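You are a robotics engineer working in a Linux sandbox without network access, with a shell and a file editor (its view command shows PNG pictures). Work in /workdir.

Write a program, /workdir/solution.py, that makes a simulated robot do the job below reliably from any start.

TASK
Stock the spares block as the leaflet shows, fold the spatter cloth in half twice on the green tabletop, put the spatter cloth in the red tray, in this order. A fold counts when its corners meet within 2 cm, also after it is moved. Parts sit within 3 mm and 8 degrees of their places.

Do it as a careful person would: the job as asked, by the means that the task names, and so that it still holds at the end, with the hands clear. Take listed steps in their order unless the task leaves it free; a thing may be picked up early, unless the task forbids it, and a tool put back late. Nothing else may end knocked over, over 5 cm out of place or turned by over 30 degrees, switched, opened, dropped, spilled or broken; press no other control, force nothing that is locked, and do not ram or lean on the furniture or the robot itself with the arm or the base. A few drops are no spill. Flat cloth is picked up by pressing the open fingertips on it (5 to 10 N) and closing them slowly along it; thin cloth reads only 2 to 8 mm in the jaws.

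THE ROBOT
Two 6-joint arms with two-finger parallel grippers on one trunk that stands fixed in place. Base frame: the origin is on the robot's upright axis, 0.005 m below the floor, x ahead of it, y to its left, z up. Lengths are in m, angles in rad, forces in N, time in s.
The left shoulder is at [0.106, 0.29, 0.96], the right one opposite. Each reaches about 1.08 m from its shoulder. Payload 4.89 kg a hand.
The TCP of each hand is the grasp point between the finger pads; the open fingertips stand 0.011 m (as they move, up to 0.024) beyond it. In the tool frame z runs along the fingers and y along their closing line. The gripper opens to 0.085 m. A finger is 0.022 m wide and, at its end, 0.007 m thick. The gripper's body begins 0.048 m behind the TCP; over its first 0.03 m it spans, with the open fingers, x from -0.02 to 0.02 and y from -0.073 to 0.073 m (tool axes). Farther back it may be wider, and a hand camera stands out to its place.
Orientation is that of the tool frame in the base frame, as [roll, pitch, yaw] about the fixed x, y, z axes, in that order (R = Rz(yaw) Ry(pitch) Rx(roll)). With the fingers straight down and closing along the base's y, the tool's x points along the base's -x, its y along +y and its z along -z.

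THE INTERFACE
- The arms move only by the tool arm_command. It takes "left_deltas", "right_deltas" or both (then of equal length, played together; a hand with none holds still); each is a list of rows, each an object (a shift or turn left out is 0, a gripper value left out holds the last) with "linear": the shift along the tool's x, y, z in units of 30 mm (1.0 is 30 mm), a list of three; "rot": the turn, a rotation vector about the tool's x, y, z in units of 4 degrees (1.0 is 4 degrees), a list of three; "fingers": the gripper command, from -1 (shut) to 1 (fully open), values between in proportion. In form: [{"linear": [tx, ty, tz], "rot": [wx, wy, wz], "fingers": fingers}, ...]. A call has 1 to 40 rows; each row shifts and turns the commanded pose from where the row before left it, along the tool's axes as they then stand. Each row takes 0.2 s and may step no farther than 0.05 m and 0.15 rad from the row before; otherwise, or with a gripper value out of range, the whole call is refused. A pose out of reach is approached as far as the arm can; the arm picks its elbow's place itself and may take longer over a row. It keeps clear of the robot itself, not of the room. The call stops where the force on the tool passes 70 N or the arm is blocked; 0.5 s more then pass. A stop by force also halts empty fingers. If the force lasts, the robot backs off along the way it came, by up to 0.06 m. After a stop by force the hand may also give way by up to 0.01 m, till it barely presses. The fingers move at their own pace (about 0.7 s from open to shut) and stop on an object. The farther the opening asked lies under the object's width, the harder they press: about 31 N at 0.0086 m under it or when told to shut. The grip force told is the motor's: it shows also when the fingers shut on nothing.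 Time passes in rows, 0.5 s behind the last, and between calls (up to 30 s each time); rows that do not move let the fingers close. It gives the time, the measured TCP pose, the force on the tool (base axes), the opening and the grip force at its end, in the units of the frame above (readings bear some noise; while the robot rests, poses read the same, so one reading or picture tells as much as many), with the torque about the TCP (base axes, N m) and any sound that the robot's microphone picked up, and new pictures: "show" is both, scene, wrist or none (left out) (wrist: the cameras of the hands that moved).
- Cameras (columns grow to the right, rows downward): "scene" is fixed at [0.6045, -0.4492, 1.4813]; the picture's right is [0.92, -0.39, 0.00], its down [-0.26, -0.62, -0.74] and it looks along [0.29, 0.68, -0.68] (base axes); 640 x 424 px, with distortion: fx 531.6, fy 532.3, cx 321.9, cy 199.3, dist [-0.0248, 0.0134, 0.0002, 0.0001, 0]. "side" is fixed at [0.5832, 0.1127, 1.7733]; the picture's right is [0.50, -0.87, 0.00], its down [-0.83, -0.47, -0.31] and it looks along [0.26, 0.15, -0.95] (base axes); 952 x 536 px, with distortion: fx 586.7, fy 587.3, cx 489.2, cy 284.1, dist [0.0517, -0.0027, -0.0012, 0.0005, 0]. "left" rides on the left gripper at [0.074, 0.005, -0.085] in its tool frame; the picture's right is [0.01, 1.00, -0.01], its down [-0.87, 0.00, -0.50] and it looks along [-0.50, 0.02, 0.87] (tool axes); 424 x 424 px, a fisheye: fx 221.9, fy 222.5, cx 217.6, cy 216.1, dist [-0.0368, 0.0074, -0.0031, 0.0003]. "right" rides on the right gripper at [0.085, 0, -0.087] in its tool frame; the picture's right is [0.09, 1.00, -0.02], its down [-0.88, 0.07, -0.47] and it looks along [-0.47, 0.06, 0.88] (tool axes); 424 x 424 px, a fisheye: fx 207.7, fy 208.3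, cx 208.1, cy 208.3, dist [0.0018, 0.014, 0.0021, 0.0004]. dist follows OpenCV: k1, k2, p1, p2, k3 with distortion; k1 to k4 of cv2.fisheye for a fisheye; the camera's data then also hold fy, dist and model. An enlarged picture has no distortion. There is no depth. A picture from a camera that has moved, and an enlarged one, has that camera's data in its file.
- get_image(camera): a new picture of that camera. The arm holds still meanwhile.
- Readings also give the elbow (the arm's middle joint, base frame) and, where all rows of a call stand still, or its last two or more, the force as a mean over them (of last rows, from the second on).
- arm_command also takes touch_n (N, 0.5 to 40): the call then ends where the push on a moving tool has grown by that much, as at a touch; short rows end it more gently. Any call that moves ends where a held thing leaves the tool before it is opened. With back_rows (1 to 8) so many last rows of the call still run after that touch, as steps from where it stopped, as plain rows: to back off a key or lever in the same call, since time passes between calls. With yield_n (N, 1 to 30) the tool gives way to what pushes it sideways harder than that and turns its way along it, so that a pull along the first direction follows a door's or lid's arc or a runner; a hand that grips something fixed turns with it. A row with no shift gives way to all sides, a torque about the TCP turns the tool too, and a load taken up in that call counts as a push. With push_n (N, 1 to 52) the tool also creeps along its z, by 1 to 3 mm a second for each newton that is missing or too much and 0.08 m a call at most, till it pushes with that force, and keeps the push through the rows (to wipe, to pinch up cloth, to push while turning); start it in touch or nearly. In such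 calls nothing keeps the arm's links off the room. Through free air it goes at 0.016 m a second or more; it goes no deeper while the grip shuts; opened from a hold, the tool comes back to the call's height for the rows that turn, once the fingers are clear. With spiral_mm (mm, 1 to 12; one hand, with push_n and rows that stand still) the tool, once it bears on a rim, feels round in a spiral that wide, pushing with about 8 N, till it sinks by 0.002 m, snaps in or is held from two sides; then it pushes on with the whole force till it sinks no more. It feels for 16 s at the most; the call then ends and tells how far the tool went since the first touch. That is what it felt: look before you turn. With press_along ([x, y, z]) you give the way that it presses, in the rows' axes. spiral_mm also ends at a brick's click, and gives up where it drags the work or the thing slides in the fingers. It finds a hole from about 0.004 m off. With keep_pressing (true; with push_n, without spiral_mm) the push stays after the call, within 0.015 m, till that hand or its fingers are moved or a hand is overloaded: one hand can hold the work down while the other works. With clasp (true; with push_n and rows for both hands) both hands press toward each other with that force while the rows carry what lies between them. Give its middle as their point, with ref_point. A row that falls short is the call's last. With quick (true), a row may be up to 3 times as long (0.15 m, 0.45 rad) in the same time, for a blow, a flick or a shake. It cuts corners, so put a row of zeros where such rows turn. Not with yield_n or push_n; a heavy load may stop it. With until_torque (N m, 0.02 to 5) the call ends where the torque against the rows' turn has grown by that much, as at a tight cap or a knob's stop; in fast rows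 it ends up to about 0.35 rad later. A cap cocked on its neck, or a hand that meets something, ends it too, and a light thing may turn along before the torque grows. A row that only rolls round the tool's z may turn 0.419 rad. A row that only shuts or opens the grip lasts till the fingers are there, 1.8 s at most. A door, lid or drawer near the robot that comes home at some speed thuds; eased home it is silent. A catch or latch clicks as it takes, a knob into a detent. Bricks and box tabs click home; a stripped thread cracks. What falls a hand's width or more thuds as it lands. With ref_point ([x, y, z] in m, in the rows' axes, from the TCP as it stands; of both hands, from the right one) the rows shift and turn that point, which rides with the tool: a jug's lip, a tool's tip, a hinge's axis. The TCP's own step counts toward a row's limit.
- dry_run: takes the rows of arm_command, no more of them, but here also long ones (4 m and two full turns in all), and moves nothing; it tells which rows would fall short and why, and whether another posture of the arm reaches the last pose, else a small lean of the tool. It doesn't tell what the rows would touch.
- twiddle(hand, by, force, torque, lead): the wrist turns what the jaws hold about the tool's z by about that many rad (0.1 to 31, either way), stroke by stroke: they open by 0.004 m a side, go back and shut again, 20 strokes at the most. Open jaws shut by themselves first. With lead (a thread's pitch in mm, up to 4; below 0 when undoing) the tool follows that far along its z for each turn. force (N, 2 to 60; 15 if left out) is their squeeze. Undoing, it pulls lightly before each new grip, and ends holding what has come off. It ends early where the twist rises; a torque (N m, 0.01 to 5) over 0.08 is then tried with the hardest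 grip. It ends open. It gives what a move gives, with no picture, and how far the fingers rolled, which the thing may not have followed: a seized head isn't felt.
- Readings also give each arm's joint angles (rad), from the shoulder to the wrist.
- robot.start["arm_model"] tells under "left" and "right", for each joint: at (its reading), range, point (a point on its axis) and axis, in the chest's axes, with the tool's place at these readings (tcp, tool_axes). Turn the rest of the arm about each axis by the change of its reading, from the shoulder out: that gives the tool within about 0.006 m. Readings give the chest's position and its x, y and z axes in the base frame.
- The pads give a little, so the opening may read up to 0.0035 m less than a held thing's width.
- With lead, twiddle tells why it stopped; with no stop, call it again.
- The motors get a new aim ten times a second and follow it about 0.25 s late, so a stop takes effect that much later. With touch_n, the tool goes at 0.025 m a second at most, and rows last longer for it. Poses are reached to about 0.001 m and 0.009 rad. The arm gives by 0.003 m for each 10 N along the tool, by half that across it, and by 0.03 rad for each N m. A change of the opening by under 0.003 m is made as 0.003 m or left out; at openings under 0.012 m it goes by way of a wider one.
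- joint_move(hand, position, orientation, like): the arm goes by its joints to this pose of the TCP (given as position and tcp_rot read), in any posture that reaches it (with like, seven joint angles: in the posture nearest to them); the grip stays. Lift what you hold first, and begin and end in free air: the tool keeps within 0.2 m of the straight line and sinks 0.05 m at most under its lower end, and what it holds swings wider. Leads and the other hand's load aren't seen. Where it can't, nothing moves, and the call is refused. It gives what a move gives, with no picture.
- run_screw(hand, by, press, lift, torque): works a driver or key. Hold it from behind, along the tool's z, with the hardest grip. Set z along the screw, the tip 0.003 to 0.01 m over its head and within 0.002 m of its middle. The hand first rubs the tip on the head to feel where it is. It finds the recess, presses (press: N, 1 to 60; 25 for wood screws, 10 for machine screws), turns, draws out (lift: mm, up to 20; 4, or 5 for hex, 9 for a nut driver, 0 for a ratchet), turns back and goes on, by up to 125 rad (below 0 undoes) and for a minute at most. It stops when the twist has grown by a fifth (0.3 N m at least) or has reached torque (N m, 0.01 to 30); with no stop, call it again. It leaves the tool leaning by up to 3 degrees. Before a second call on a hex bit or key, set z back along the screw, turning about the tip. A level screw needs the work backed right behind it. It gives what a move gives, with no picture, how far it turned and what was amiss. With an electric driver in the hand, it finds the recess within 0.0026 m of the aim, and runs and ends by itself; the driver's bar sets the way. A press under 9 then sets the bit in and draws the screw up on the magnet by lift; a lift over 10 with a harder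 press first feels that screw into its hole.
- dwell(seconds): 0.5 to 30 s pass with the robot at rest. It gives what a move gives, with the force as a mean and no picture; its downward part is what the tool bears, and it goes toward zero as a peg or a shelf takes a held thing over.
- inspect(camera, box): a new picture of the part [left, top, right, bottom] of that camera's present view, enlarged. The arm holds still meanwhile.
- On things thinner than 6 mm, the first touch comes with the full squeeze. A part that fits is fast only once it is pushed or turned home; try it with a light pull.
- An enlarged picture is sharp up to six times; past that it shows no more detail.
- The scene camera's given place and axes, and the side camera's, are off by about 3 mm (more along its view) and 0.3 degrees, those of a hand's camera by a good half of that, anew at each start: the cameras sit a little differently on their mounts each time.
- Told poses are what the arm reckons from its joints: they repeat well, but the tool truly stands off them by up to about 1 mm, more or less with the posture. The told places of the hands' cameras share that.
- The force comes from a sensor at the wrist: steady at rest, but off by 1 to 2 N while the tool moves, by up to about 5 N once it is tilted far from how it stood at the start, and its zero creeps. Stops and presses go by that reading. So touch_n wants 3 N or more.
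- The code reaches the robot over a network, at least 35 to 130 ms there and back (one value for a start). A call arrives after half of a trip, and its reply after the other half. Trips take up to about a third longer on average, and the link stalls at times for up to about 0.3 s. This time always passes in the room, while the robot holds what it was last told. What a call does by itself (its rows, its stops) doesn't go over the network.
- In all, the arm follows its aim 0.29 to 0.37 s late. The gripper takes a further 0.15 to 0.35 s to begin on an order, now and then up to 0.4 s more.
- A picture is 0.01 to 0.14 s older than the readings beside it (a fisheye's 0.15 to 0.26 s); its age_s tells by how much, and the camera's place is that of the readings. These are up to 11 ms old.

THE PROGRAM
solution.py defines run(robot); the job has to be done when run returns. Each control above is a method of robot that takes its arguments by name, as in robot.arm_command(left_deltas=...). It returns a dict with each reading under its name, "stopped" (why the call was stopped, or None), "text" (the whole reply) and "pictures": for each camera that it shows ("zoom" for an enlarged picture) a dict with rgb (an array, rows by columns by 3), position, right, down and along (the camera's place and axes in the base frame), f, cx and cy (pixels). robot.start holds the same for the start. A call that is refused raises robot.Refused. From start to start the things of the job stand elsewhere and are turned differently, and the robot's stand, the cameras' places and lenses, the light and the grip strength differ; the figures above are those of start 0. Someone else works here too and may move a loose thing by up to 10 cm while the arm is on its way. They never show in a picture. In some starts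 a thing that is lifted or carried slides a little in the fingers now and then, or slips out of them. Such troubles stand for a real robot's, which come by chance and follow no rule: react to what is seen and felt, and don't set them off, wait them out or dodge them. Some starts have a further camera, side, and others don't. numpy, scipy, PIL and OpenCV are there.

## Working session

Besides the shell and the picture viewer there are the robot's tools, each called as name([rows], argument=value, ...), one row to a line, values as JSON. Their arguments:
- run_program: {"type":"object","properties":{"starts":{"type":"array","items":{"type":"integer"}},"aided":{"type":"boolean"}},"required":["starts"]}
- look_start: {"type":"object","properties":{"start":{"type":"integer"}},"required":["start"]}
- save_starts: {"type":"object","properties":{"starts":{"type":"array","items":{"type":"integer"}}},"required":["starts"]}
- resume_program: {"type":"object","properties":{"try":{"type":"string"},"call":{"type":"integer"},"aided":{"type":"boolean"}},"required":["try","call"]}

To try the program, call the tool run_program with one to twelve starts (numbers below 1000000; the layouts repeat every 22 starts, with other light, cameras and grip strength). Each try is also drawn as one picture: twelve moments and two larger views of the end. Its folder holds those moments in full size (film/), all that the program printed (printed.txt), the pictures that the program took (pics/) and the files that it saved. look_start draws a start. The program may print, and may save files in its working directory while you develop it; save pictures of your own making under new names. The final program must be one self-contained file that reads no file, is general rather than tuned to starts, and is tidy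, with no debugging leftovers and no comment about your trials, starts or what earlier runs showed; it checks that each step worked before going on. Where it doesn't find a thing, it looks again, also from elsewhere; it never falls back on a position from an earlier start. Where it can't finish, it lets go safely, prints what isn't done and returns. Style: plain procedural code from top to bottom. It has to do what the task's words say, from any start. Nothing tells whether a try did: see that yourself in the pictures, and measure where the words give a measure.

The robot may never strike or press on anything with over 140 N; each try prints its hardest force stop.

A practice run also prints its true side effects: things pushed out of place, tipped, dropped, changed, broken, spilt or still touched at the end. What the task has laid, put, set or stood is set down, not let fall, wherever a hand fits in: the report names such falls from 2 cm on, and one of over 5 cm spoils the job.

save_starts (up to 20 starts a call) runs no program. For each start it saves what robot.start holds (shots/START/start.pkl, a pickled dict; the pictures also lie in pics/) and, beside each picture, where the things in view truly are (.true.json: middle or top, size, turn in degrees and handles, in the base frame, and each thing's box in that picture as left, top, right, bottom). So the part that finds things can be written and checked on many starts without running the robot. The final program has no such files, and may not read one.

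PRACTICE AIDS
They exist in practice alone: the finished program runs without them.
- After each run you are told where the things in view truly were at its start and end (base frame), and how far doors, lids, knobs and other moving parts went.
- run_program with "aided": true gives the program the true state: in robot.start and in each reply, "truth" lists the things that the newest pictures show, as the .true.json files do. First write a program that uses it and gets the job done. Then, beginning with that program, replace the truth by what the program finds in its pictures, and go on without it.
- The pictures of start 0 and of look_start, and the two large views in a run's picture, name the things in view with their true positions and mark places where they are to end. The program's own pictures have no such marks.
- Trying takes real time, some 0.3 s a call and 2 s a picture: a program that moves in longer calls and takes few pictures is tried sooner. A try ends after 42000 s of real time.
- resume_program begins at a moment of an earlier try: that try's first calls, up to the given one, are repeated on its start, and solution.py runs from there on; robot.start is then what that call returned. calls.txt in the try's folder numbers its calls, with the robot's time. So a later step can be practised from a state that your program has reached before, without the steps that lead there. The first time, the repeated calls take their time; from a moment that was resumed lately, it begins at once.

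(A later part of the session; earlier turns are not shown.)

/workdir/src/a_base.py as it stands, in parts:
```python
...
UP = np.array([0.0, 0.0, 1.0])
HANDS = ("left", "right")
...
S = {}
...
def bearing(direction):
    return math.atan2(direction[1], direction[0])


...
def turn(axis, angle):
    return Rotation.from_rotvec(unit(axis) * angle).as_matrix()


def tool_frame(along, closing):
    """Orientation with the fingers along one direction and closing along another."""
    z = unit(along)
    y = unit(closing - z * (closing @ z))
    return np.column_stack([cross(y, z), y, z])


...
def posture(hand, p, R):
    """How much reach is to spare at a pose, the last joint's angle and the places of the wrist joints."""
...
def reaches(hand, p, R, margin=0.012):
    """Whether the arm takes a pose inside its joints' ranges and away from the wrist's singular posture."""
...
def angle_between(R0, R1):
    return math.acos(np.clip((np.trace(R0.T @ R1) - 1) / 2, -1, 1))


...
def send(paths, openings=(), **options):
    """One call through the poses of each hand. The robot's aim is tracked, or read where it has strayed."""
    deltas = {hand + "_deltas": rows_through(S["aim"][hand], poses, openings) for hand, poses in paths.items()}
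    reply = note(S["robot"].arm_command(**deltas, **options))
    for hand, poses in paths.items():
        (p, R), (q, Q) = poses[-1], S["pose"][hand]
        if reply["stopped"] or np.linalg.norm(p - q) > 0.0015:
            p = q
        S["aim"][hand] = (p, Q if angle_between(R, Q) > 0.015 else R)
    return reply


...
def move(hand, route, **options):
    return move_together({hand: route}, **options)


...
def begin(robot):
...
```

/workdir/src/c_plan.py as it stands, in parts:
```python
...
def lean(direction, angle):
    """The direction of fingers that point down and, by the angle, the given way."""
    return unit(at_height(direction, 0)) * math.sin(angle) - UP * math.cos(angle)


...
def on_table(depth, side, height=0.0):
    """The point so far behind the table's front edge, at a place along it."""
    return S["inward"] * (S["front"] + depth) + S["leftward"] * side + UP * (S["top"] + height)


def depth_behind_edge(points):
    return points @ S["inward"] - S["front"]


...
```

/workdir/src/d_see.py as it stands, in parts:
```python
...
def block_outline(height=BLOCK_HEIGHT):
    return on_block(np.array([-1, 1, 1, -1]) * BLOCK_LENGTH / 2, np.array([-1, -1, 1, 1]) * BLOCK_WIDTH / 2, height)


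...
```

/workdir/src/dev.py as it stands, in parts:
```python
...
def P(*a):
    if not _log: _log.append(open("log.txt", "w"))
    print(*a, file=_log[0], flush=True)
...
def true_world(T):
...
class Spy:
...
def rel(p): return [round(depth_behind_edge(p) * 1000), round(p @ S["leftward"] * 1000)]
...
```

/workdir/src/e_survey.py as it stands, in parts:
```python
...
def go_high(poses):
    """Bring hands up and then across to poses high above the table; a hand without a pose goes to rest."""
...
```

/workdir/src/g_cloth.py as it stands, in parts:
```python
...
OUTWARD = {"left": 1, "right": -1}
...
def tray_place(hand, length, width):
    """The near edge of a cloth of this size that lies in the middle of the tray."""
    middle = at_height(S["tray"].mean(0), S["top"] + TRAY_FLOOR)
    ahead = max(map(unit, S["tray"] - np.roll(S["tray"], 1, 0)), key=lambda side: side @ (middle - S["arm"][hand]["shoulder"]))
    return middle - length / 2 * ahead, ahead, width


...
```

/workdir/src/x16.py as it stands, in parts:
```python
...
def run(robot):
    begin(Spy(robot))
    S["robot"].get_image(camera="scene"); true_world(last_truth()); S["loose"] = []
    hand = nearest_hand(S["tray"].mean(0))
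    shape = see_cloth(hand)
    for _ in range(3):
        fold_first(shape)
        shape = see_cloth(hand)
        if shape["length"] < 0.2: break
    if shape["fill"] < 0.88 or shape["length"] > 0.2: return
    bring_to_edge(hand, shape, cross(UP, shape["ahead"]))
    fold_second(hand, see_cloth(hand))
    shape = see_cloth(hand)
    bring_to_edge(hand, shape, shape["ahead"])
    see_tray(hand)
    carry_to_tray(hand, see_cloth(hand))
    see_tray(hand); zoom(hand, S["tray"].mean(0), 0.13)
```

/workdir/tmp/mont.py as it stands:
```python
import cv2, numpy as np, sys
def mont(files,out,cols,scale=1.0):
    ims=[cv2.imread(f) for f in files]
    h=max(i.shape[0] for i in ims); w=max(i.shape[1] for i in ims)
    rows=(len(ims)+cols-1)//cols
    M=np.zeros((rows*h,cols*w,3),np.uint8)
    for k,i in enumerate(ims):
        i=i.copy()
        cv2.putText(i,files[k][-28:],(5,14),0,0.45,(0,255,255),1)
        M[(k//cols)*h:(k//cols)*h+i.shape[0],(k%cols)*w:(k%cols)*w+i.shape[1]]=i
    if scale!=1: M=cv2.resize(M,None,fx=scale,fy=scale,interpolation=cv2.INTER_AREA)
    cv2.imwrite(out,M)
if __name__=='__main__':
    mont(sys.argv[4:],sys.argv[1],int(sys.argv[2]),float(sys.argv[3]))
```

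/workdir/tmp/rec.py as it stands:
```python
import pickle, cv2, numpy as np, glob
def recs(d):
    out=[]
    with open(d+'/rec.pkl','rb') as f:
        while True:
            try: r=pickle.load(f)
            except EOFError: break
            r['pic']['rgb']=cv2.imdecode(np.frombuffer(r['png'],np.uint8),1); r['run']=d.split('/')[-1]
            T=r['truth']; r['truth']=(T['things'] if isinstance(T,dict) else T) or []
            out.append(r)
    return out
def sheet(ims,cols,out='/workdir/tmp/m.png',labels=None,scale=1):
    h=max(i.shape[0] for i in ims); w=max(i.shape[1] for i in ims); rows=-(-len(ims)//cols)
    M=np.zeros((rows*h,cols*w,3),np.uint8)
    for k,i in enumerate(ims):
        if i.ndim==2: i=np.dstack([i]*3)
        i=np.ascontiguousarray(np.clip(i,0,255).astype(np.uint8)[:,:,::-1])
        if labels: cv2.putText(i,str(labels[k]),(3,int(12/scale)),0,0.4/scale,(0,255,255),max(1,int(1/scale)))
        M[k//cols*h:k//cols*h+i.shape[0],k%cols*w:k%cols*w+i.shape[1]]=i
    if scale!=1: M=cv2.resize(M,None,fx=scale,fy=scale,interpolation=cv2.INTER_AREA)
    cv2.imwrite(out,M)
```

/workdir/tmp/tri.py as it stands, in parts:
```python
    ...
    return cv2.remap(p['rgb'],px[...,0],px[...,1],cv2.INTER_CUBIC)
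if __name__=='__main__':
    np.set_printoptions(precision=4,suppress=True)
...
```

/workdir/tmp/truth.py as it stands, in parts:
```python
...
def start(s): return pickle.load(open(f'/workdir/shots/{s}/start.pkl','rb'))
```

resume_program(try="023_start3", call=251, aided=true)

```text
start 3: the program ran to its end; ended at 615 s after 68 calls; force stops 0; side effects: none; picture: runs/030_start3/film.png
truly, at the start (base frame, m): spares block middle [0.808, 0.37, 0.766], turned -88.0 degrees; gas nozzle middle [0.734, 0.411, 0.769], turned -30.0 degrees; contact tip middle [0.747, 0.266, 0.75], turned 69.0 degrees; gas nozzle middle [0.728, 0.49, 0.769], turned -54.0 degrees; contact tip middle [0.697, 0.226, 0.75], turned 79.0 degrees; gas nozzle middle [0.744, 0.35, 0.769], turned -34.0 degrees; contact tip middle [0.792, 0.183, 0.75], turned 87.0 degrees; gas nozzle middle [0.682, 0.306, 0.769], turned -128.0 degrees; contact tip middle [0.913, 0.191, 0.75], turned 83.0 degrees; spatter cloth middle [0.88, 0.034, 0.745], its own corners [[0.741, 0.181, 0.745], [0.726, -0.097, 0.746], [1.019, -0.097, 0.745], [1.028, 0.147, 0.745]], 97% lying open; green tabletop top [0.934, -0.369, 0.744], turned -96.0 degrees; red tray top [0.994, 0.322, 0.748], turned -112.0 degrees; water bottle middle [0.57, 0.681, 0.88], turned 150.0 degrees; blue work t-shirt middle [0.749, -0.38, 0.766], its own corners (two of the hem, then the upper outer ends) [[0.843, -0.191, 0.745], [0.752, -0.323, 0.745], [0.86, -0.426, 0.756], [0.837, -0.263, 0.76]], the middle of its top edge [0.747, -0.543, 0.785], 23% lying open
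truly, at the end (base frame, m): spares block middle [0.808, 0.37, 0.766], turned -88.0 degrees; gas nozzle middle [0.828, 0.351, 0.791], turned 45.0 degrees; contact tip middle [0.79, 0.31, 0.777], turned 154.0 degrees; gas nozzle middle [0.827, 0.391, 0.791], turned -24.0 degrees; contact tip middle [0.786, 0.429, 0.777], turned 121.0 degrees; gas nozzle middle [0.83, 0.311, 0.791], turned -33.0 degrees; contact tip middle [0.787, 0.389, 0.777], turned 148.0 degrees; gas nozzle middle [0.826, 0.43, 0.791], turned 23.0 degrees; contact tip middle [0.789, 0.35, 0.777], turned 61.0 degrees; spatter cloth middle [0.986, 0.322, 0.756], its own corners [[0.965, 0.407, 0.749], [0.955, 0.403, 0.75], [0.944, 0.401, 0.749], [0.929, 0.336, 0.75]], 25% lying open; green tabletop top [0.934, -0.369, 0.744], turned -96.0 degrees; red tray top [0.994, 0.322, 0.748], turned -112.0 degrees; red tray middle [0.994, 0.322, 0.761], turned -112.0 degrees; spares block leaflet middle [1.222, 0.164, 0.88], turned -98.0 degrees
```

```bash
cd /workdir && N=30 W=260 ./show 1 6 0.5
```

```text
3 476 see_cloth (left) -> [260, 128]@2.7 311x283 f0.94 TRUE [[100,260,1],[114,-19,2],[404,11,1],[389,255,1]] top 25 open 0.97 w 25.1 85.1 g 0 0
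11 490 pinch_corners ([260, 128]@2.7 311x283 f0.94) -> ([0.7355, 0.0442, 0.744],[0.9983, -0.0575, 0.0],0.2785) TRUE [[100,206,24],[119,19,15],[397,7,1],[373,270,1]] top 43 open 0.89 w 2.0 1.3 g 28 28
lower [40, 128] ([9, 137], 1.6) TRUE [[91,210,85],[115,17,80],[12,6,6],[0,267,1]] top 105 open 0.57 w 2.0 1.3 g 28 28
22 519 see_cloth (left) -> [73, 141]@4.9 143x284 f0.96 TRUE [[-3,266,9],[34,1,3],[17,1,1],[-1,277,1]] top 23 open 0.48 w 51.5 52.1 g 0 0
28 536 see_cloth (left) -> [116, 140]@2.5 281x147 f0.96 TRUE [[247,209,8],[-19,202,1],[-18,207,0],[256,211,1]] top 23 open 0.48 w 85.1 52.1 g 0 0
32 545 clamp_overhang (left,[116, 140]@2.5 281x147 f0.96) -> (([0.6065, 0.0717, 0.744],[0.9982, -0.0605, 0.0],0.1407),1,0 TRUE [[240,209,8],[-24,201,-4],[-23,204,-5],[248,210,1]] top 22 open 0.47 w 2.3 52.1 g 28 0
  peek TRUE [[48,195,26],[-23,169,275],[-30,163,283],[17,188,14]] top 299 open 0.08 w 2.3 52.1 g 28 0
  peek TRUE [[40,194,1],[88,181,76],[80,182,80],[18,194,1]] top 111 open 0.29 w 2.3 52.1 g 28 0
lower [30, 135] ([21, 127], 2.6) TRUE [[40,194,1],[87,181,75],[80,181,80],[18,194,1]] top 111 open 0.29 w 2.3 52.1 g 28 0
  peek TRUE [[41,196,1],[27,197,6],[19,191,7],[19,196,1]] top 31 open 0.26 w 2.3 52.1 g 28 0
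44 567 see_cloth (left) -> [90, 130]@0.6 149x151 f0.95 TRUE [[40,196,1],[27,197,7],[17,192,4],[18,195,1]] top 30 open 0.26 w 18.5 52.1 g 0 0
50 581 see_tray (left) -> {} TRUE [[1,198,1],[-16,197,6],[-21,194,5],[-21,197,-2]] top 31 open 0.25 w 85.1 52.1 g 0 0
52 584 see_cloth (left) -> [46, 129]@-1.1 148x151 f0.95 TRUE [[1,198,1],[-16,197,6],[-21,194,5],[-21,197,-2]] top 31 open 0.25 w 85.1 52.1 g 0 0
56 592 clamp_overhang (left,[46, 129]@-1.1 148x151 f0.95) -> (([0.6008, 0.0659, 0.744],[0.9923, -0.124, 0.0],0.1335),1,0. TRUE [[-1,197,1],[-18,197,7],[-23,195,5],[-23,197,3]] top 30 open 0.25 w 3.3 52.1 g 28 0
  peek TRUE [[5,198,78],[32,185,244],[25,187,246],[20,182,247]] top 255 open 0.12 w 3.3 52.1 g 28 0
  peek TRUE [[300,477,5],[369,472,154],[362,478,157],[357,473,157]] top 167 open 0.15 w 3.3 52.1 g 28 0
  peek TRUE [[301,506,5],[294,501,10],[281,496,6],[271,434,6]] top 31 open 0.24 w 3.3 52.1 g 28 0
66 615 see_tray (left) -> {} TRUE [[302,506,5],[292,501,6],[282,497,5],[273,431,6]] top 29 open 0.25 w 19.1 52.1 g 0 0
```

View /workdir/tmp/m.png

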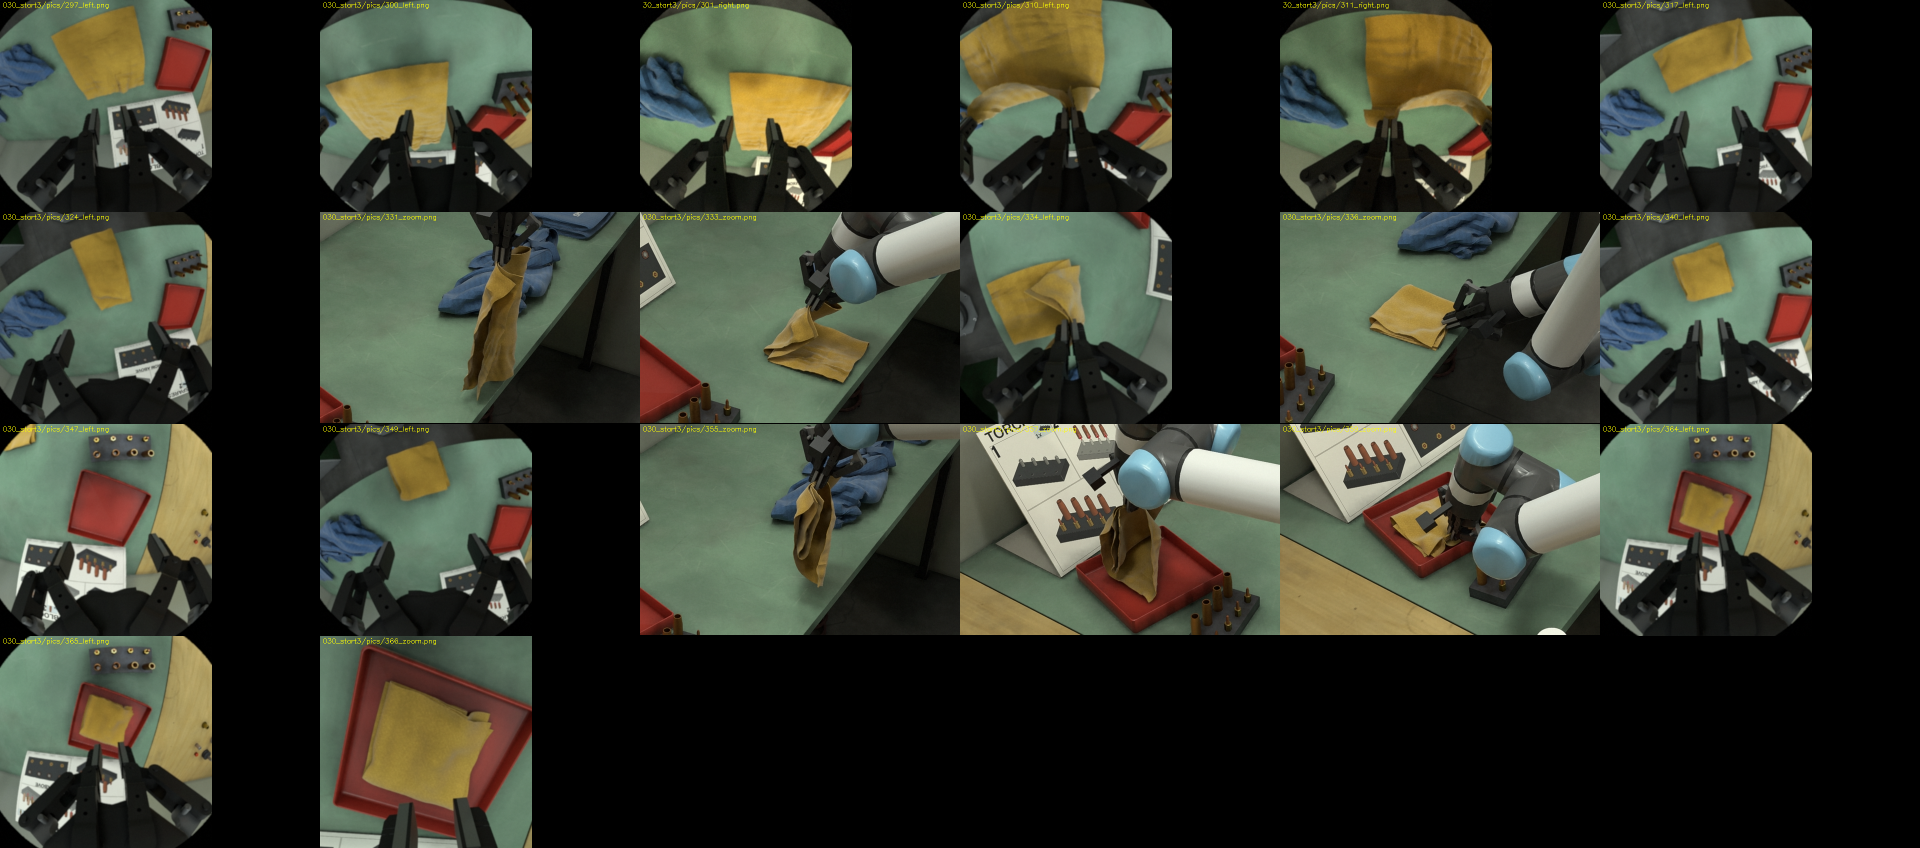

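```bash
cd /workdir; d=runs/030_start3/pics; python tmp/mont.py tmp/m.png 3 1.4 $d/310_left.png $d/311_right.png $d/317_left.png $d/333_zoom.png $d/336_zoom.png $d/355_zoom.png; sed -n '252,320p' runs/030_start3/calls.txt | tr '\n' ';' | sed 's/arm_command/A/g; s/get_image/G/g; s/ s / /g'
```

```text
252 471.7 G;253 475.6 A;254 475.6 G;255 479.3 A;256 481.4 A;257 481.5 G;258 481.6 G;259 482.9 A;260 487.6 A;261 489.2 A;262 490.3 A;263 494.2 A;264 497.1 A;265 503.4 A;266 503.5 G;267 503.5 G;268 506.4 A;269 507.7 A;270 513.3 A;271 514.8 A;272 519.2 A;273 519.3 G;274 521.4 A;275 523.5 A;276 530.4 A;277 531.7 A;278 536.1 A;279 536.1 G;280 539.5 A;281 541.2 A;282 542.7 A;283 544.6 A;284 549.2 A;285 549.3 G;286 549.4 inspect;287 555.5 A;288 555.5 inspect;289 555.6 G;290 558.9 A;291 558.9 inspect;292 560.4 A;293 563.1 A;294 567.2 A;295 567.2 G;296 570.8 A;297 572.9 A;298 575.2 A;299 576.5 A;300 580.9 A;301 581.0 G;302 583.7 A;303 583.8 G;304 587.3 A;305 589.0 A;306 590.5 A;307 592.1 A;308 595.6 A;309 595.7 inspect;310 601.8 A;311 601.8 inspect;312 605.8 A;313 605.8 inspect;314 607.3 A;315 610.0 A;316 614.7 A;317 614.7 G;318 614.8 G;319 614.9 inspect;
```

View /workdir/tmp/m.png

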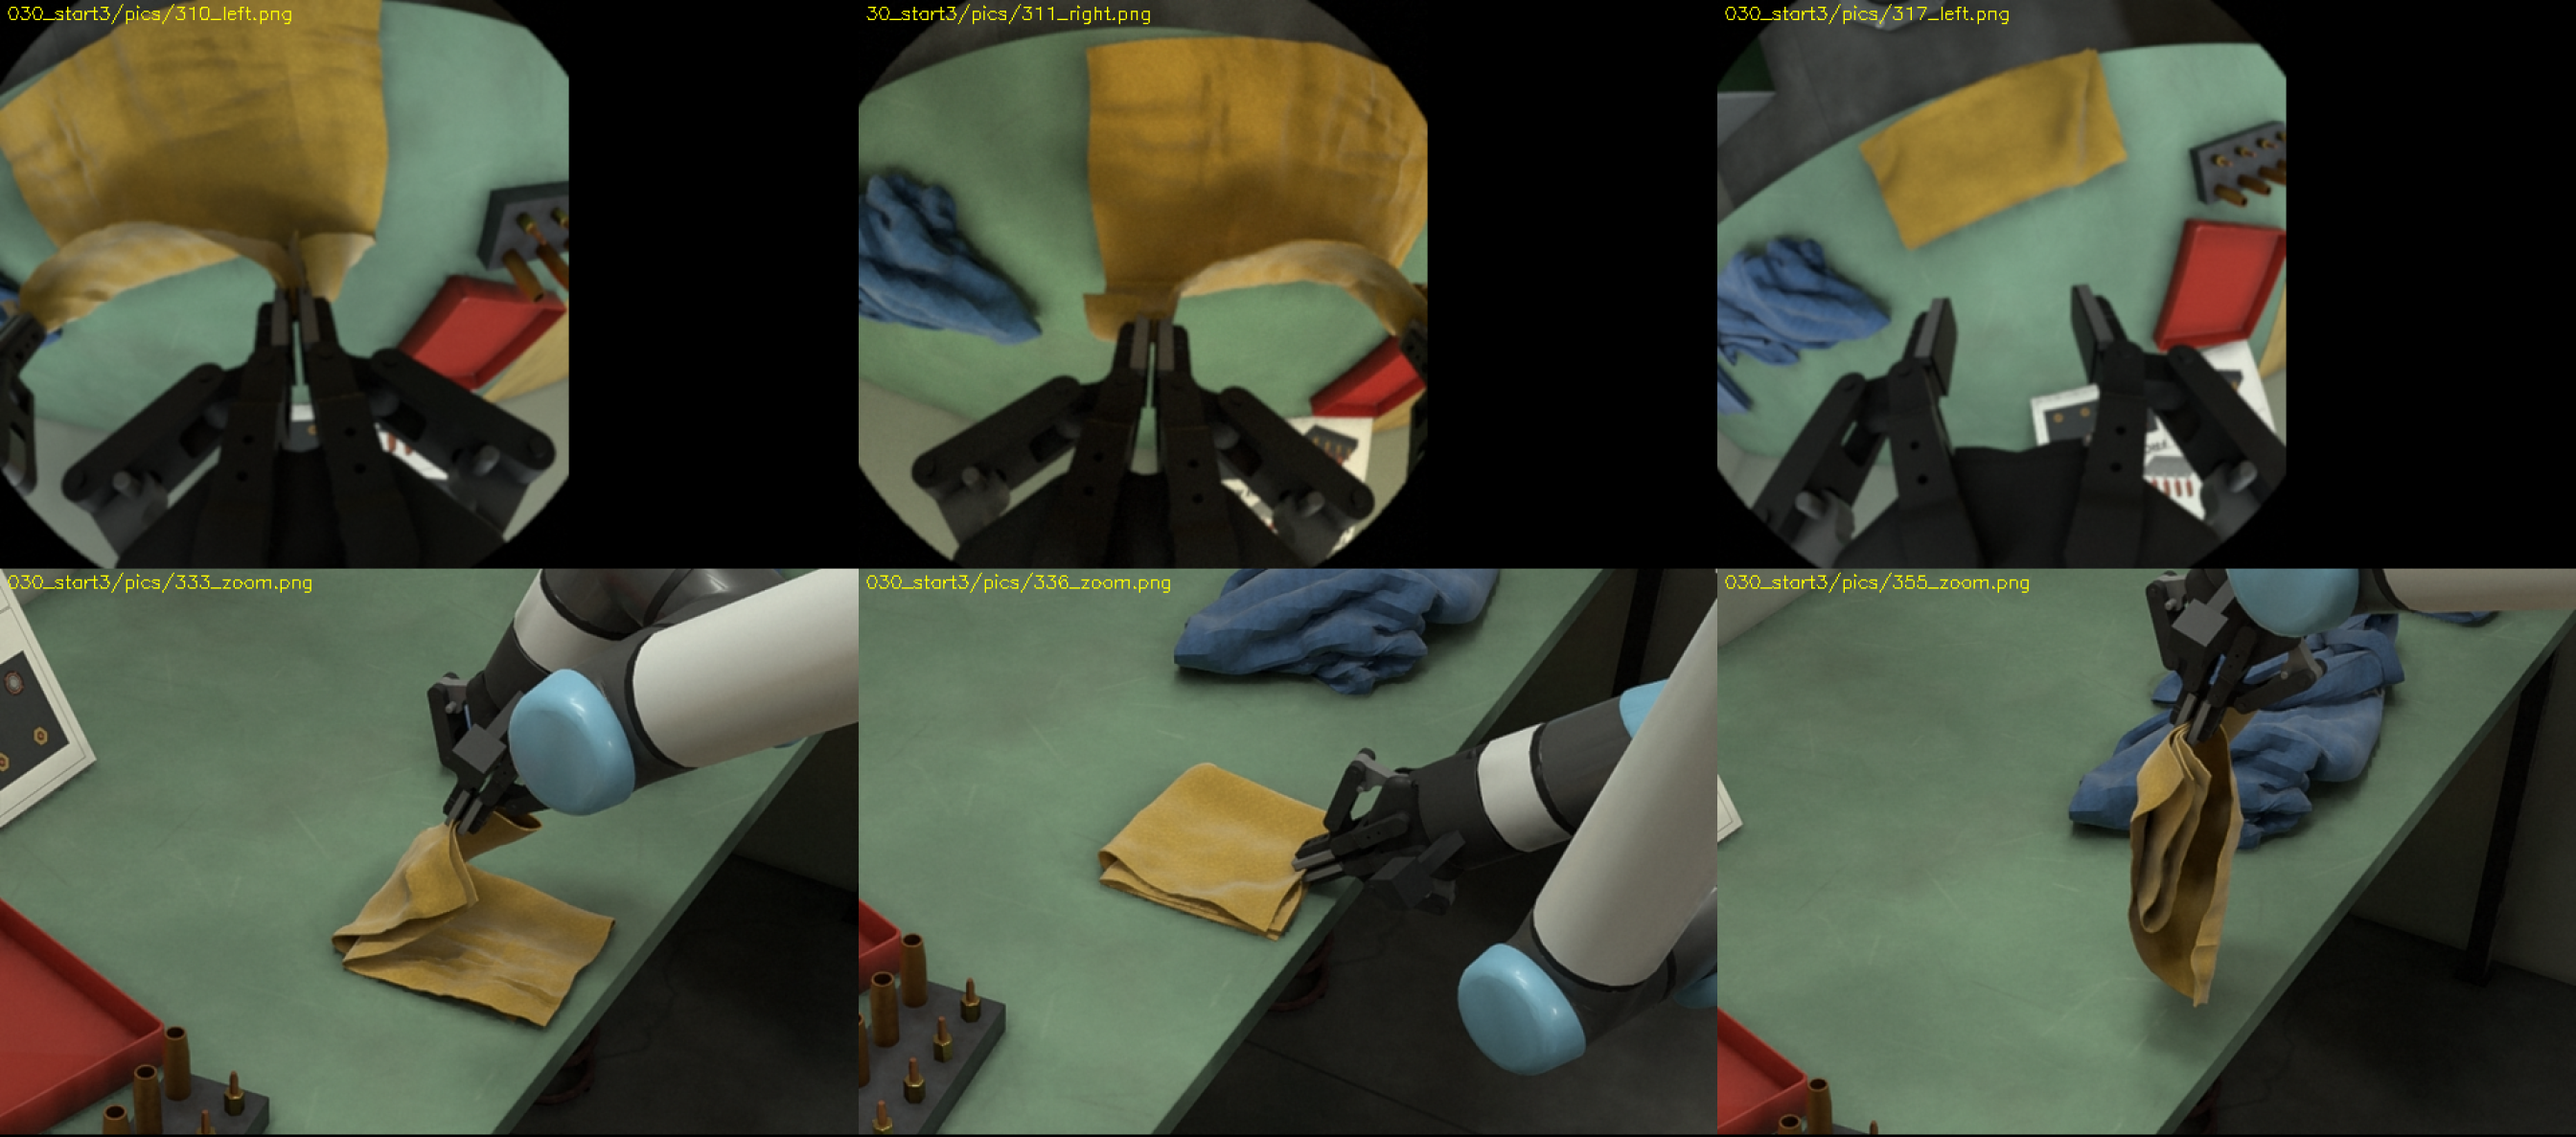

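```bash
cd /workdir; cat tmp/env.py; ls shots/3 shots/3/pics; cat > tmp/r1.py <<'E'
exec(open('/workdir/tmp/env.py').read())
import json, glob, pickle
class Rb: pass
def load(k):
    r = Rb(); r.start = pickle.load(open(f'/workdir/shots/{k}/start.pkl', 'rb')); begin(r)
    T = []
    for f in sorted(glob.glob(f'/workdir/shots/{k}/pics/*.true.json')):
        t = json.load(open(f)); T += t["things"] if isinstance(t, dict) else t
    true_world(T); return T
if __name__ == "__main__":
  for k in range(22):
    try: T = load(k)
    except Exception as e: print(k, "ERR", repr(e)); continue
    g = lambda n: [t for t in T if n in t["name"]]
    C = S["cloth"]; blk = block_outline()
    sh = g("t-shirt"); sh = np.array(sh[0]["corners"]) if sh and "corners" in sh[0] else None
    f = lambda X: f"d{depth_behind_edge(X).min()*1000:.0f}..{depth_behind_edge(X).max()*1000:.0f} s{(X@S['leftward']).min()*1000:.0f}..{(X@S['leftward']).max()*1000:.0f}"
    print(k, f"{math.degrees(bearing(S['inward'])):.0f}", "L", rel(S["arm"]["left"]["shoulder"]), "R", rel(S["arm"]["right"]["shoulder"]), "cloth", f(C), "blk", f(blk), "tray", f(S["tray"]), "shirt", f(sh) if sh is not None else None)
E
python tmp/r1.py
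```

```text
import sys,time,glob
from rec import *
exec(compile(''.join(open('/workdir/src/'+f).read() for f in ('a_base.py','c_plan.py','d_see.py','e_survey.py','f_parts.py','g_cloth.py','dev.py')),'prog','exec'))
def old_rec(r,green=None):
    """set S from a record of the aided runs 018/021; gives the picture"""
    keep={k:S.get(k,{}) for k in('mount','green')}; S.clear(); S.update(r['S']); S.update(keep)
    for p in S['loose']+list(S['seated'].values()): p['kind']=NOZZLE if p['kind']['name']=='gas nozzle' else TIP
    return remounted({k:(np.array(v) if isinstance(v,list) else v) for k,v in r['pic'].items()},r['cam'])
def set_green(r):
    S['green']={}; S['mount']={}; p=old_rec(r); g=grid(on_block(0.,0.,0.),.15,.003); a,b,l,seen=top_view(p,g)
    m=seen&(g@S['inward']>S['front'])&(g@S['leftward']<S['ends'][1]); m&=a<np.percentile(a[m],50)
    S['green'][r['cam']]=np.median(np.dstack([a,b,l])[m],0)
def draw(im,p,part,col):
    for x,y in project(p,part_contour(part,p['position'])[0] if isinstance(part,dict) else part): 
        if 0<=x<im.shape[1] and 0<=y<im.shape[0]: cv2.circle(im,(int(x+.5),int(y+.5)),1,col,-1)
shots/3:
pics
start.pkl

shots/3/pics:
000_left.json
000_left.png
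000_left.true.json
000_right.json
000_right.png
000_right.true.json
000_scene.json
000_scene.png
000_scene.true.json
000_side.json
000_side.png
000_side.true.json
0 -3 L [-571, 423] R [-527, -416] cloth d29..328 s-14..264 blk d107..192 s383..554 tray d241..456 s314..530 shirt d90..231 s-561..-61
1 -39 L [-792, 364] R [-263, -289] cloth d95..398 s73..351 blk d21..131 s566..752 tray d239..462 s372..595 shirt d90..231 s-453..47
2 -38 L [-816, 368] R [-299, -294] cloth d54..351 s-40..236 blk d90..162 s332..497 tray d202..444 s270..511 shirt None
3 -6 L [-602, 424] R [-514, -412] cloth d101..406 s-21..257 blk d101..194 s368..537 tray d216..459 s303..545 shirt d90..231 s-552..-52
4 -5 L [-579, 424] R [-506, -413] cloth d98..396 s-37..242 blk d106..216 s389..570 tray d250..479 s255..484 shirt None
5 -41 L [-845, 356] R [-294, -278] cloth d83..401 s-92..197 blk d73..170 s309..481 tray d231..445 s246..460 shirt d89..229 s-603..-102
6 3 L [-519, 416] R [-563, -422] cloth d41..356 s-30..257 blk d91..200 s399..586 tray d227..451 s275..499 shirt d90..232 s-545..-46
7 3 L [-537, 416] R [-581, -422] cloth d94..415 s-16..283 blk d92..168 s384..555 tray d223..433 s291..501 shirt d90..231 s-543..-44
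8 0 L [-638, 420] R [-638, -420] cloth d96..395 s19..298 blk d100..194 s417..591 tray d215..431 s348..564 shirt None
9 -47 L [-850, 330] R [-236, -243] cloth d68..368 s42..320 blk d121..205 s447..621 tray d227..442 s342..557 shirt d92..233 s-478..21
10 -44 L [-831, 344] R [-248, -261] cloth d70..367 s48..327 blk d97..192 s428..615 tray d199..459 s362..623 shirt d91..232 s-492..7
11 -1 L [-568, 421] R [-553, -419] cloth d91..392 s-54..223 blk d99..189 s355..524 tray d208..473 s249..513 shirt d90..231 s-567..-66
12 -44 L [-826, 344] R [-242, -261] cloth d89..384 s77..356 blk d106..223 s465..649 tray d260..475 s406..621 shirt d92..233 s-459..40
13 0 L [-517, 420] R [-517, -420] cloth d77..370 s-62..216 blk d101..201 s347..531 tray d267..473 s321..527 shirt None
14 -42 L [-840, 352] R [-278, -272] cloth d77..370 s15..292 blk d117..212 s393..571 tray d241..463 s332..554 shirt d92..233 s-536..-36
15 -46 L [-834, 335] R [-230, -248] cloth d92..394 s-59..219 blk d104..180 s312..479 tray d218..441 s298..520 shirt d90..231 s-602..-102
16 -1 L [-524, 421] R [-509, -419] cloth d125..427 s-6..273 blk d105..207 s370..545 tray d238..448 s337..546 shirt None
17 -4 L [-572, 423] R [-513, -415] cloth d35..332 s-20..258 blk d126..209 s363..527 tray d226..466 s297..537 shirt d91..232 s-539..-41
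18 -6 L [-602, 424] R [-514, -412] cloth d35..335 s-13..265 blk d80..187 s394..576 tray d244..459 s321..536 shirt None
19 7 L [-502, 410] R [-605, -424] cloth d80..379 s-57..222 blk d138..220 s354..521 tray d269..479 s273..482 shirt d91..233 s-570..-71
20 -42 L [-844, 352] R [-282, -272] cloth d46..339 s-19..260 blk d103..213 s407..577 tray d218..479 s308..570 shirt d91..233 s-540..-40
21 -50 L [-865, 316] R [-221, -224] cloth d137..430 s76..355 blk d36..153 s435..613 tray d215..470 s355..609 shirt d91..232 s-460..40
```

```bash
cd /workdir/tmp && cat > r2.py <<'E'
from r1 import *
for k in (1,2,5,9,10,12,14,15,20,21,8,13):
    load(k); C = S["cloth"]; bl = (block_outline() @ S["leftward"]).min()
    mid0 = (C @ S["leftward"]).mean(); mid = bl - 0.14 - 0.05
    out = f"{k} mid {mid0:.2f}->{mid:.2f} "
    for hand in HANDS:
        pt = on_table(0, mid + OUTWARD[hand] * 0.105)
        out += f"| {hand[0]} "
        for tilt in (0.85, 1.0):
            for yaw in (-0.6, -0.3, 0, 0.3, 0.6):
                d = turn(UP, yaw) @ S["inward"]; s = ""
                for facing in (1, -1):
                    R = tool_frame(lean(d, tilt), facing * lean(d, tilt + math.pi / 2)); p = pt - 0.024 * R[:, 2]
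                    if R[:, 0] @ S["leftward"] * OUTWARD[hand] > 0:
                        out += "O" if reaches(hand, p, R) else "."
                        if yaw == 0 and tilt == 1.0:
                            sp, roll, (m, se, fi) = posture(hand, p, R); info = f"sp {sp:.2f} roll {roll:.1f} r {np.linalg.norm((m - S['arm'][hand]['shoulder'])[:2]):.2f} sg {abs((se-fi)@R[:,2]/S['arm'][hand]['offset']):.2f} w1 {rel(fi)} z{fi[2]-S['top']:.2f}"
            out += " "
        if hand == "right": out += info
    print(out)
print(S["arm"]["right"])
E
python r2.py
```

```text
1 mid 0.20->0.38 | l OOOOO OOOOO | r OOOOO OOOOO sp 0.35 roll -0.5 r 0.56 sg 0.80 w1 [-124, 145] z0.10
2 mid 0.09->0.14 | l OOOOO OOOOO | r OOO.. OOOO. sp 0.54 roll -0.9 r 0.34 sg 0.68 w1 [-159, -101] z0.08
5 mid 0.06->0.12 | l OOOOO OOOOO | r OO... OOO.. sp 0.57 roll -1.0 r 0.30 sg 0.64 w1 [-167, -126] z0.07
9 mid 0.17->0.26 | l OOOOO OOOOO | r OOOO. OOOO. sp 0.50 roll -0.6 r 0.39 sg 0.78 w1 [-131, 22] z0.09
10 mid 0.19->0.24 | l OOOOO OOOOO | r OOOO. OOOO. sp 0.50 roll -0.7 r 0.39 sg 0.77 w1 [-135, 1] z0.09
12 mid 0.21->0.27 | l OOOOO OOOOO | r OOOOO OOOOO sp 0.47 roll -0.6 r 0.43 sg 0.79 w1 [-129, 41] z0.10
14 mid 0.15->0.20 | l OOOOO OOOOO | r OOOO. OOOO. sp 0.51 roll -0.8 r 0.37 sg 0.73 w1 [-146, -37] z0.08
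15 mid 0.07->0.12 | l OOOOO OOOOO | r O.... O.... sp 0.61 roll -0.9 r 0.27 sg 0.72 w1 [-150, -119] z0.08
20 mid 0.12->0.22 | l OOOOO OOOOO | r OOOO. OOOOO sp 0.50 roll -0.8 r 0.39 sg 0.74 w1 [-145, -22] z0.08
21 mid 0.21->0.25 | l OOOOO OOOOO | r OOO.. OOOO. sp 0.53 roll -0.6 r 0.36 sg 0.78 w1 [-130, 10] z0.09
8 mid 0.15->0.23 | l OOOOO OOOOO | r OOOOO OOOOO sp 0.19 roll -1.1 r 0.68 sg 0.56 w1 [-184, -21] z0.07
13 mid 0.08->0.16 | l OOOOO OOOOO | r OOOOO OOOOO sp 0.32 roll -1.1 r 0.56 sg 0.59 w1 [-178, -90] z0.07
{'shoulder': array([ 0.0599, -0.42  ,  0.96  ]), 'upper': np.float64(0.4250161465345704), 'fore': np.float64(0.3919976261020768), 'offset': np.float64(0.13400354), 'wrist': np.float64(0.10002358000000001), 'tool': np.float64(0.24196019), 'bend': [-1.15192, 4.76475], 'roll': 3.05433}
```

```bash
cd /workdir && cat > src/x17.py <<'E'

def run(robot):
    begin(Spy(robot))
    P(robot.start["arm_model"]["right"]["range"])
    T = robot.start["truth"]; true_world(T["things"] if isinstance(T, dict) else T)
    hand = "right"
    def pose(side, depth, h, tilt):
        d = S["inward"]
        R = next(R for f in (1, -1) if (R := tool_frame(lean(d, tilt), f * lean(d, tilt + math.pi / 2)))[:, 0] @ S["leftward"] < 0)
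        return on_table(depth, side, h) - 0.024 * R[:, 2], R
    go_high({hand: pose(0.1, -0.04, 0.16, 0.7)})
    for a in ((0.1, -0.05, 0.04, 1.0), (0.05, -0.05, 0.02, 1.0), (0.02, -0.05, 0.02, 1.0), (-0.01, -0.05, 0.02, 1.0), (-0.04, -0.05, 0.02, 1.0), (-0.06, -0.05, 0.02, 1.0), (-0.02, 0.0, 0.1, 0.8), (-0.02, 0.04, 0.29, 0.3)):
        q = pose(*a); r = move(hand, [q], step=0.02)
        P(a, f"spare {posture(hand, *q)[0]:.3f}", reaches(hand, *q), f"err {np.linalg.norm(S['pose'][hand][0] - q[0]) * 1000:.1f} {angle_between(S['pose'][hand][1], q[1]):.3f}", r["stopped"], r["right_joint angles"], r["time_s"])
E
./mk x17
```

```text
(no output)
```

run_program(starts=[15], aided=true)

```text
start 15: the program ran to its end; ended at 13 s after 9 calls; force stops 0; side effects: none; picture: runs/031_start15/film.png
truly, at the start (base frame, m): spares block middle [0.782, -0.24, 0.769], turned -135.0 degrees; gas nozzle middle [0.772, -0.102, 0.772], turned 69.0 degrees; contact tip middle [0.664, -0.276, 0.752], turned 39.0 degrees; gas nozzle middle [0.641, -0.229, 0.772], turned -41.0 degrees; contact tip middle [0.615, -0.279, 0.752], turned 35.0 degrees; gas nozzle middle [0.725, -0.141, 0.772], turned 77.0 degrees; contact tip middle [0.703, -0.33, 0.752], turned 47.0 degrees; gas nozzle middle [0.891, -0.177, 0.772], turned -92.0 degrees; contact tip middle [0.654, -0.357, 0.752], turned 45.0 degrees; spatter cloth middle [0.622, -0.539, 0.748], its own corners [[0.63, -0.337, 0.747], [0.42, -0.52, 0.748], [0.625, -0.731, 0.747], [0.807, -0.567, 0.747]], 97% lying open; green tabletop top [0.412, -0.887, 0.746], turned -136.0 degrees; red tray top [0.922, -0.366, 0.75], turned -130.0 degrees; blue work t-shirt middle [0.263, -0.776, 0.769], its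 own corners (two of the hem, then the upper outer ends) [[0.456, -0.692, 0.748], [0.302, -0.734, 0.748], [0.319, -0.882, 0.759], [0.406, -0.743, 0.762]], the middle of its top edge [0.157, -0.9, 0.787], 23% lying open; round frame foot middle [0.75, 0.431, 0.765], turned -46.0 degrees; round frame foot middle [0.766, 0.388, 0.765], turned -66.0 degrees; round frame foot middle [0.793, 0.473, 0.765], turned -46.0 degrees
truly, at the end (base frame, m): spares block middle [0.782, -0.24, 0.769], turned -135.0 degrees; gas nozzle middle [0.772, -0.102, 0.772], turned 69.0 degrees; contact tip middle [0.664, -0.276, 0.752], turned 39.0 degrees; gas nozzle middle [0.641, -0.229, 0.772], turned -41.0 degrees; contact tip middle [0.615, -0.279, 0.752], turned 35.0 degrees; gas nozzle middle [0.725, -0.141, 0.772], turned 77.0 degrees; contact tip middle [0.703, -0.33, 0.752], turned 47.0 degrees; gas nozzle middle [0.891, -0.177, 0.772], turned -92.0 degrees; contact tip middle [0.654, -0.357, 0.752], turned 45.0 degrees; spatter cloth middle [0.622, -0.539, 0.748], its own corners [[0.63, -0.337, 0.747], [0.42, -0.52, 0.748], [0.625, -0.731, 0.747], [0.807, -0.567, 0.747]], 97% lying open; green tabletop top [0.412, -0.887, 0.746], turned -136.0 degrees; red tray top [0.922, -0.366, 0.75], turned -130.0 degrees; blue work t-shirt middle [0.263, -0.776, 0.769], its own corners (two of the hem, then the upper outer ends) [[0.456, -0.692, 0.748], [0.302, -0.734, 0.748], [0.319, -0.882, 0.759], [0.406, -0.743, 0.762]], the middle of its top edge [0.157, -0.9, 0.787], 23% lying open
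```

```bash
cd /workdir && cut -c1-300 $(./last)/log.txt
```

```text
[[-2.96706, 2.96706], [-1.65806, 1.95477], [0.0, 0.0], [0.03491, 2.86234], [-1.15192, 4.76475], [-2.96706, 2.96706], [-3.05433, 3.05433]]
(0.1, -0.05, 0.04, 1.0) spare 0.575 True err 0.7 0.004 None [0.497, 0.714, 0.0, 2.546, 3.651, 2.515, -0.469] 5.7
(0.05, -0.05, 0.02, 1.0) spare 0.614 False err 0.5 0.005 None [0.449, 0.883, 0.0, 2.648, 3.983, 2.492, -0.546] 6.9
(0.02, -0.05, 0.02, 1.0) spare 0.639 False err 10.0 0.005 None [0.422, 0.944, 0.0, 2.69, 4.114, 2.482, -0.583] 8.0
(-0.01, -0.05, 0.02, 1.0) spare 0.662 False err 40.1 0.004 None [0.424, 0.944, 0.0, 2.688, 4.112, 2.482, -0.581] 8.8
(-0.04, -0.05, 0.02, 1.0) spare 0.680 False err 70.1 0.004 None [0.424, 0.944, 0.0, 2.688, 4.112, 2.482, -0.581] 9.7
(-0.06, -0.05, 0.02, 1.0) spare 0.689 False err 90.1 0.004 None [0.424, 0.944, 0.0, 2.688, 4.112, 2.482, -0.581] 10.5
(-0.02, 0.0, 0.1, 0.8) spare 0.708 False err 108.7 0.197 None [0.419, 0.942, 0.0, 2.695, 4.122, 2.48, -0.588] 11.4
(-0.02, 0.04, 0.29, 0.3) spare 0.469 True err 243.8 0.573 None [0.26, 0.548, 0.0, 2.787, 3.859, 2.304, -0.702] 12.8
```

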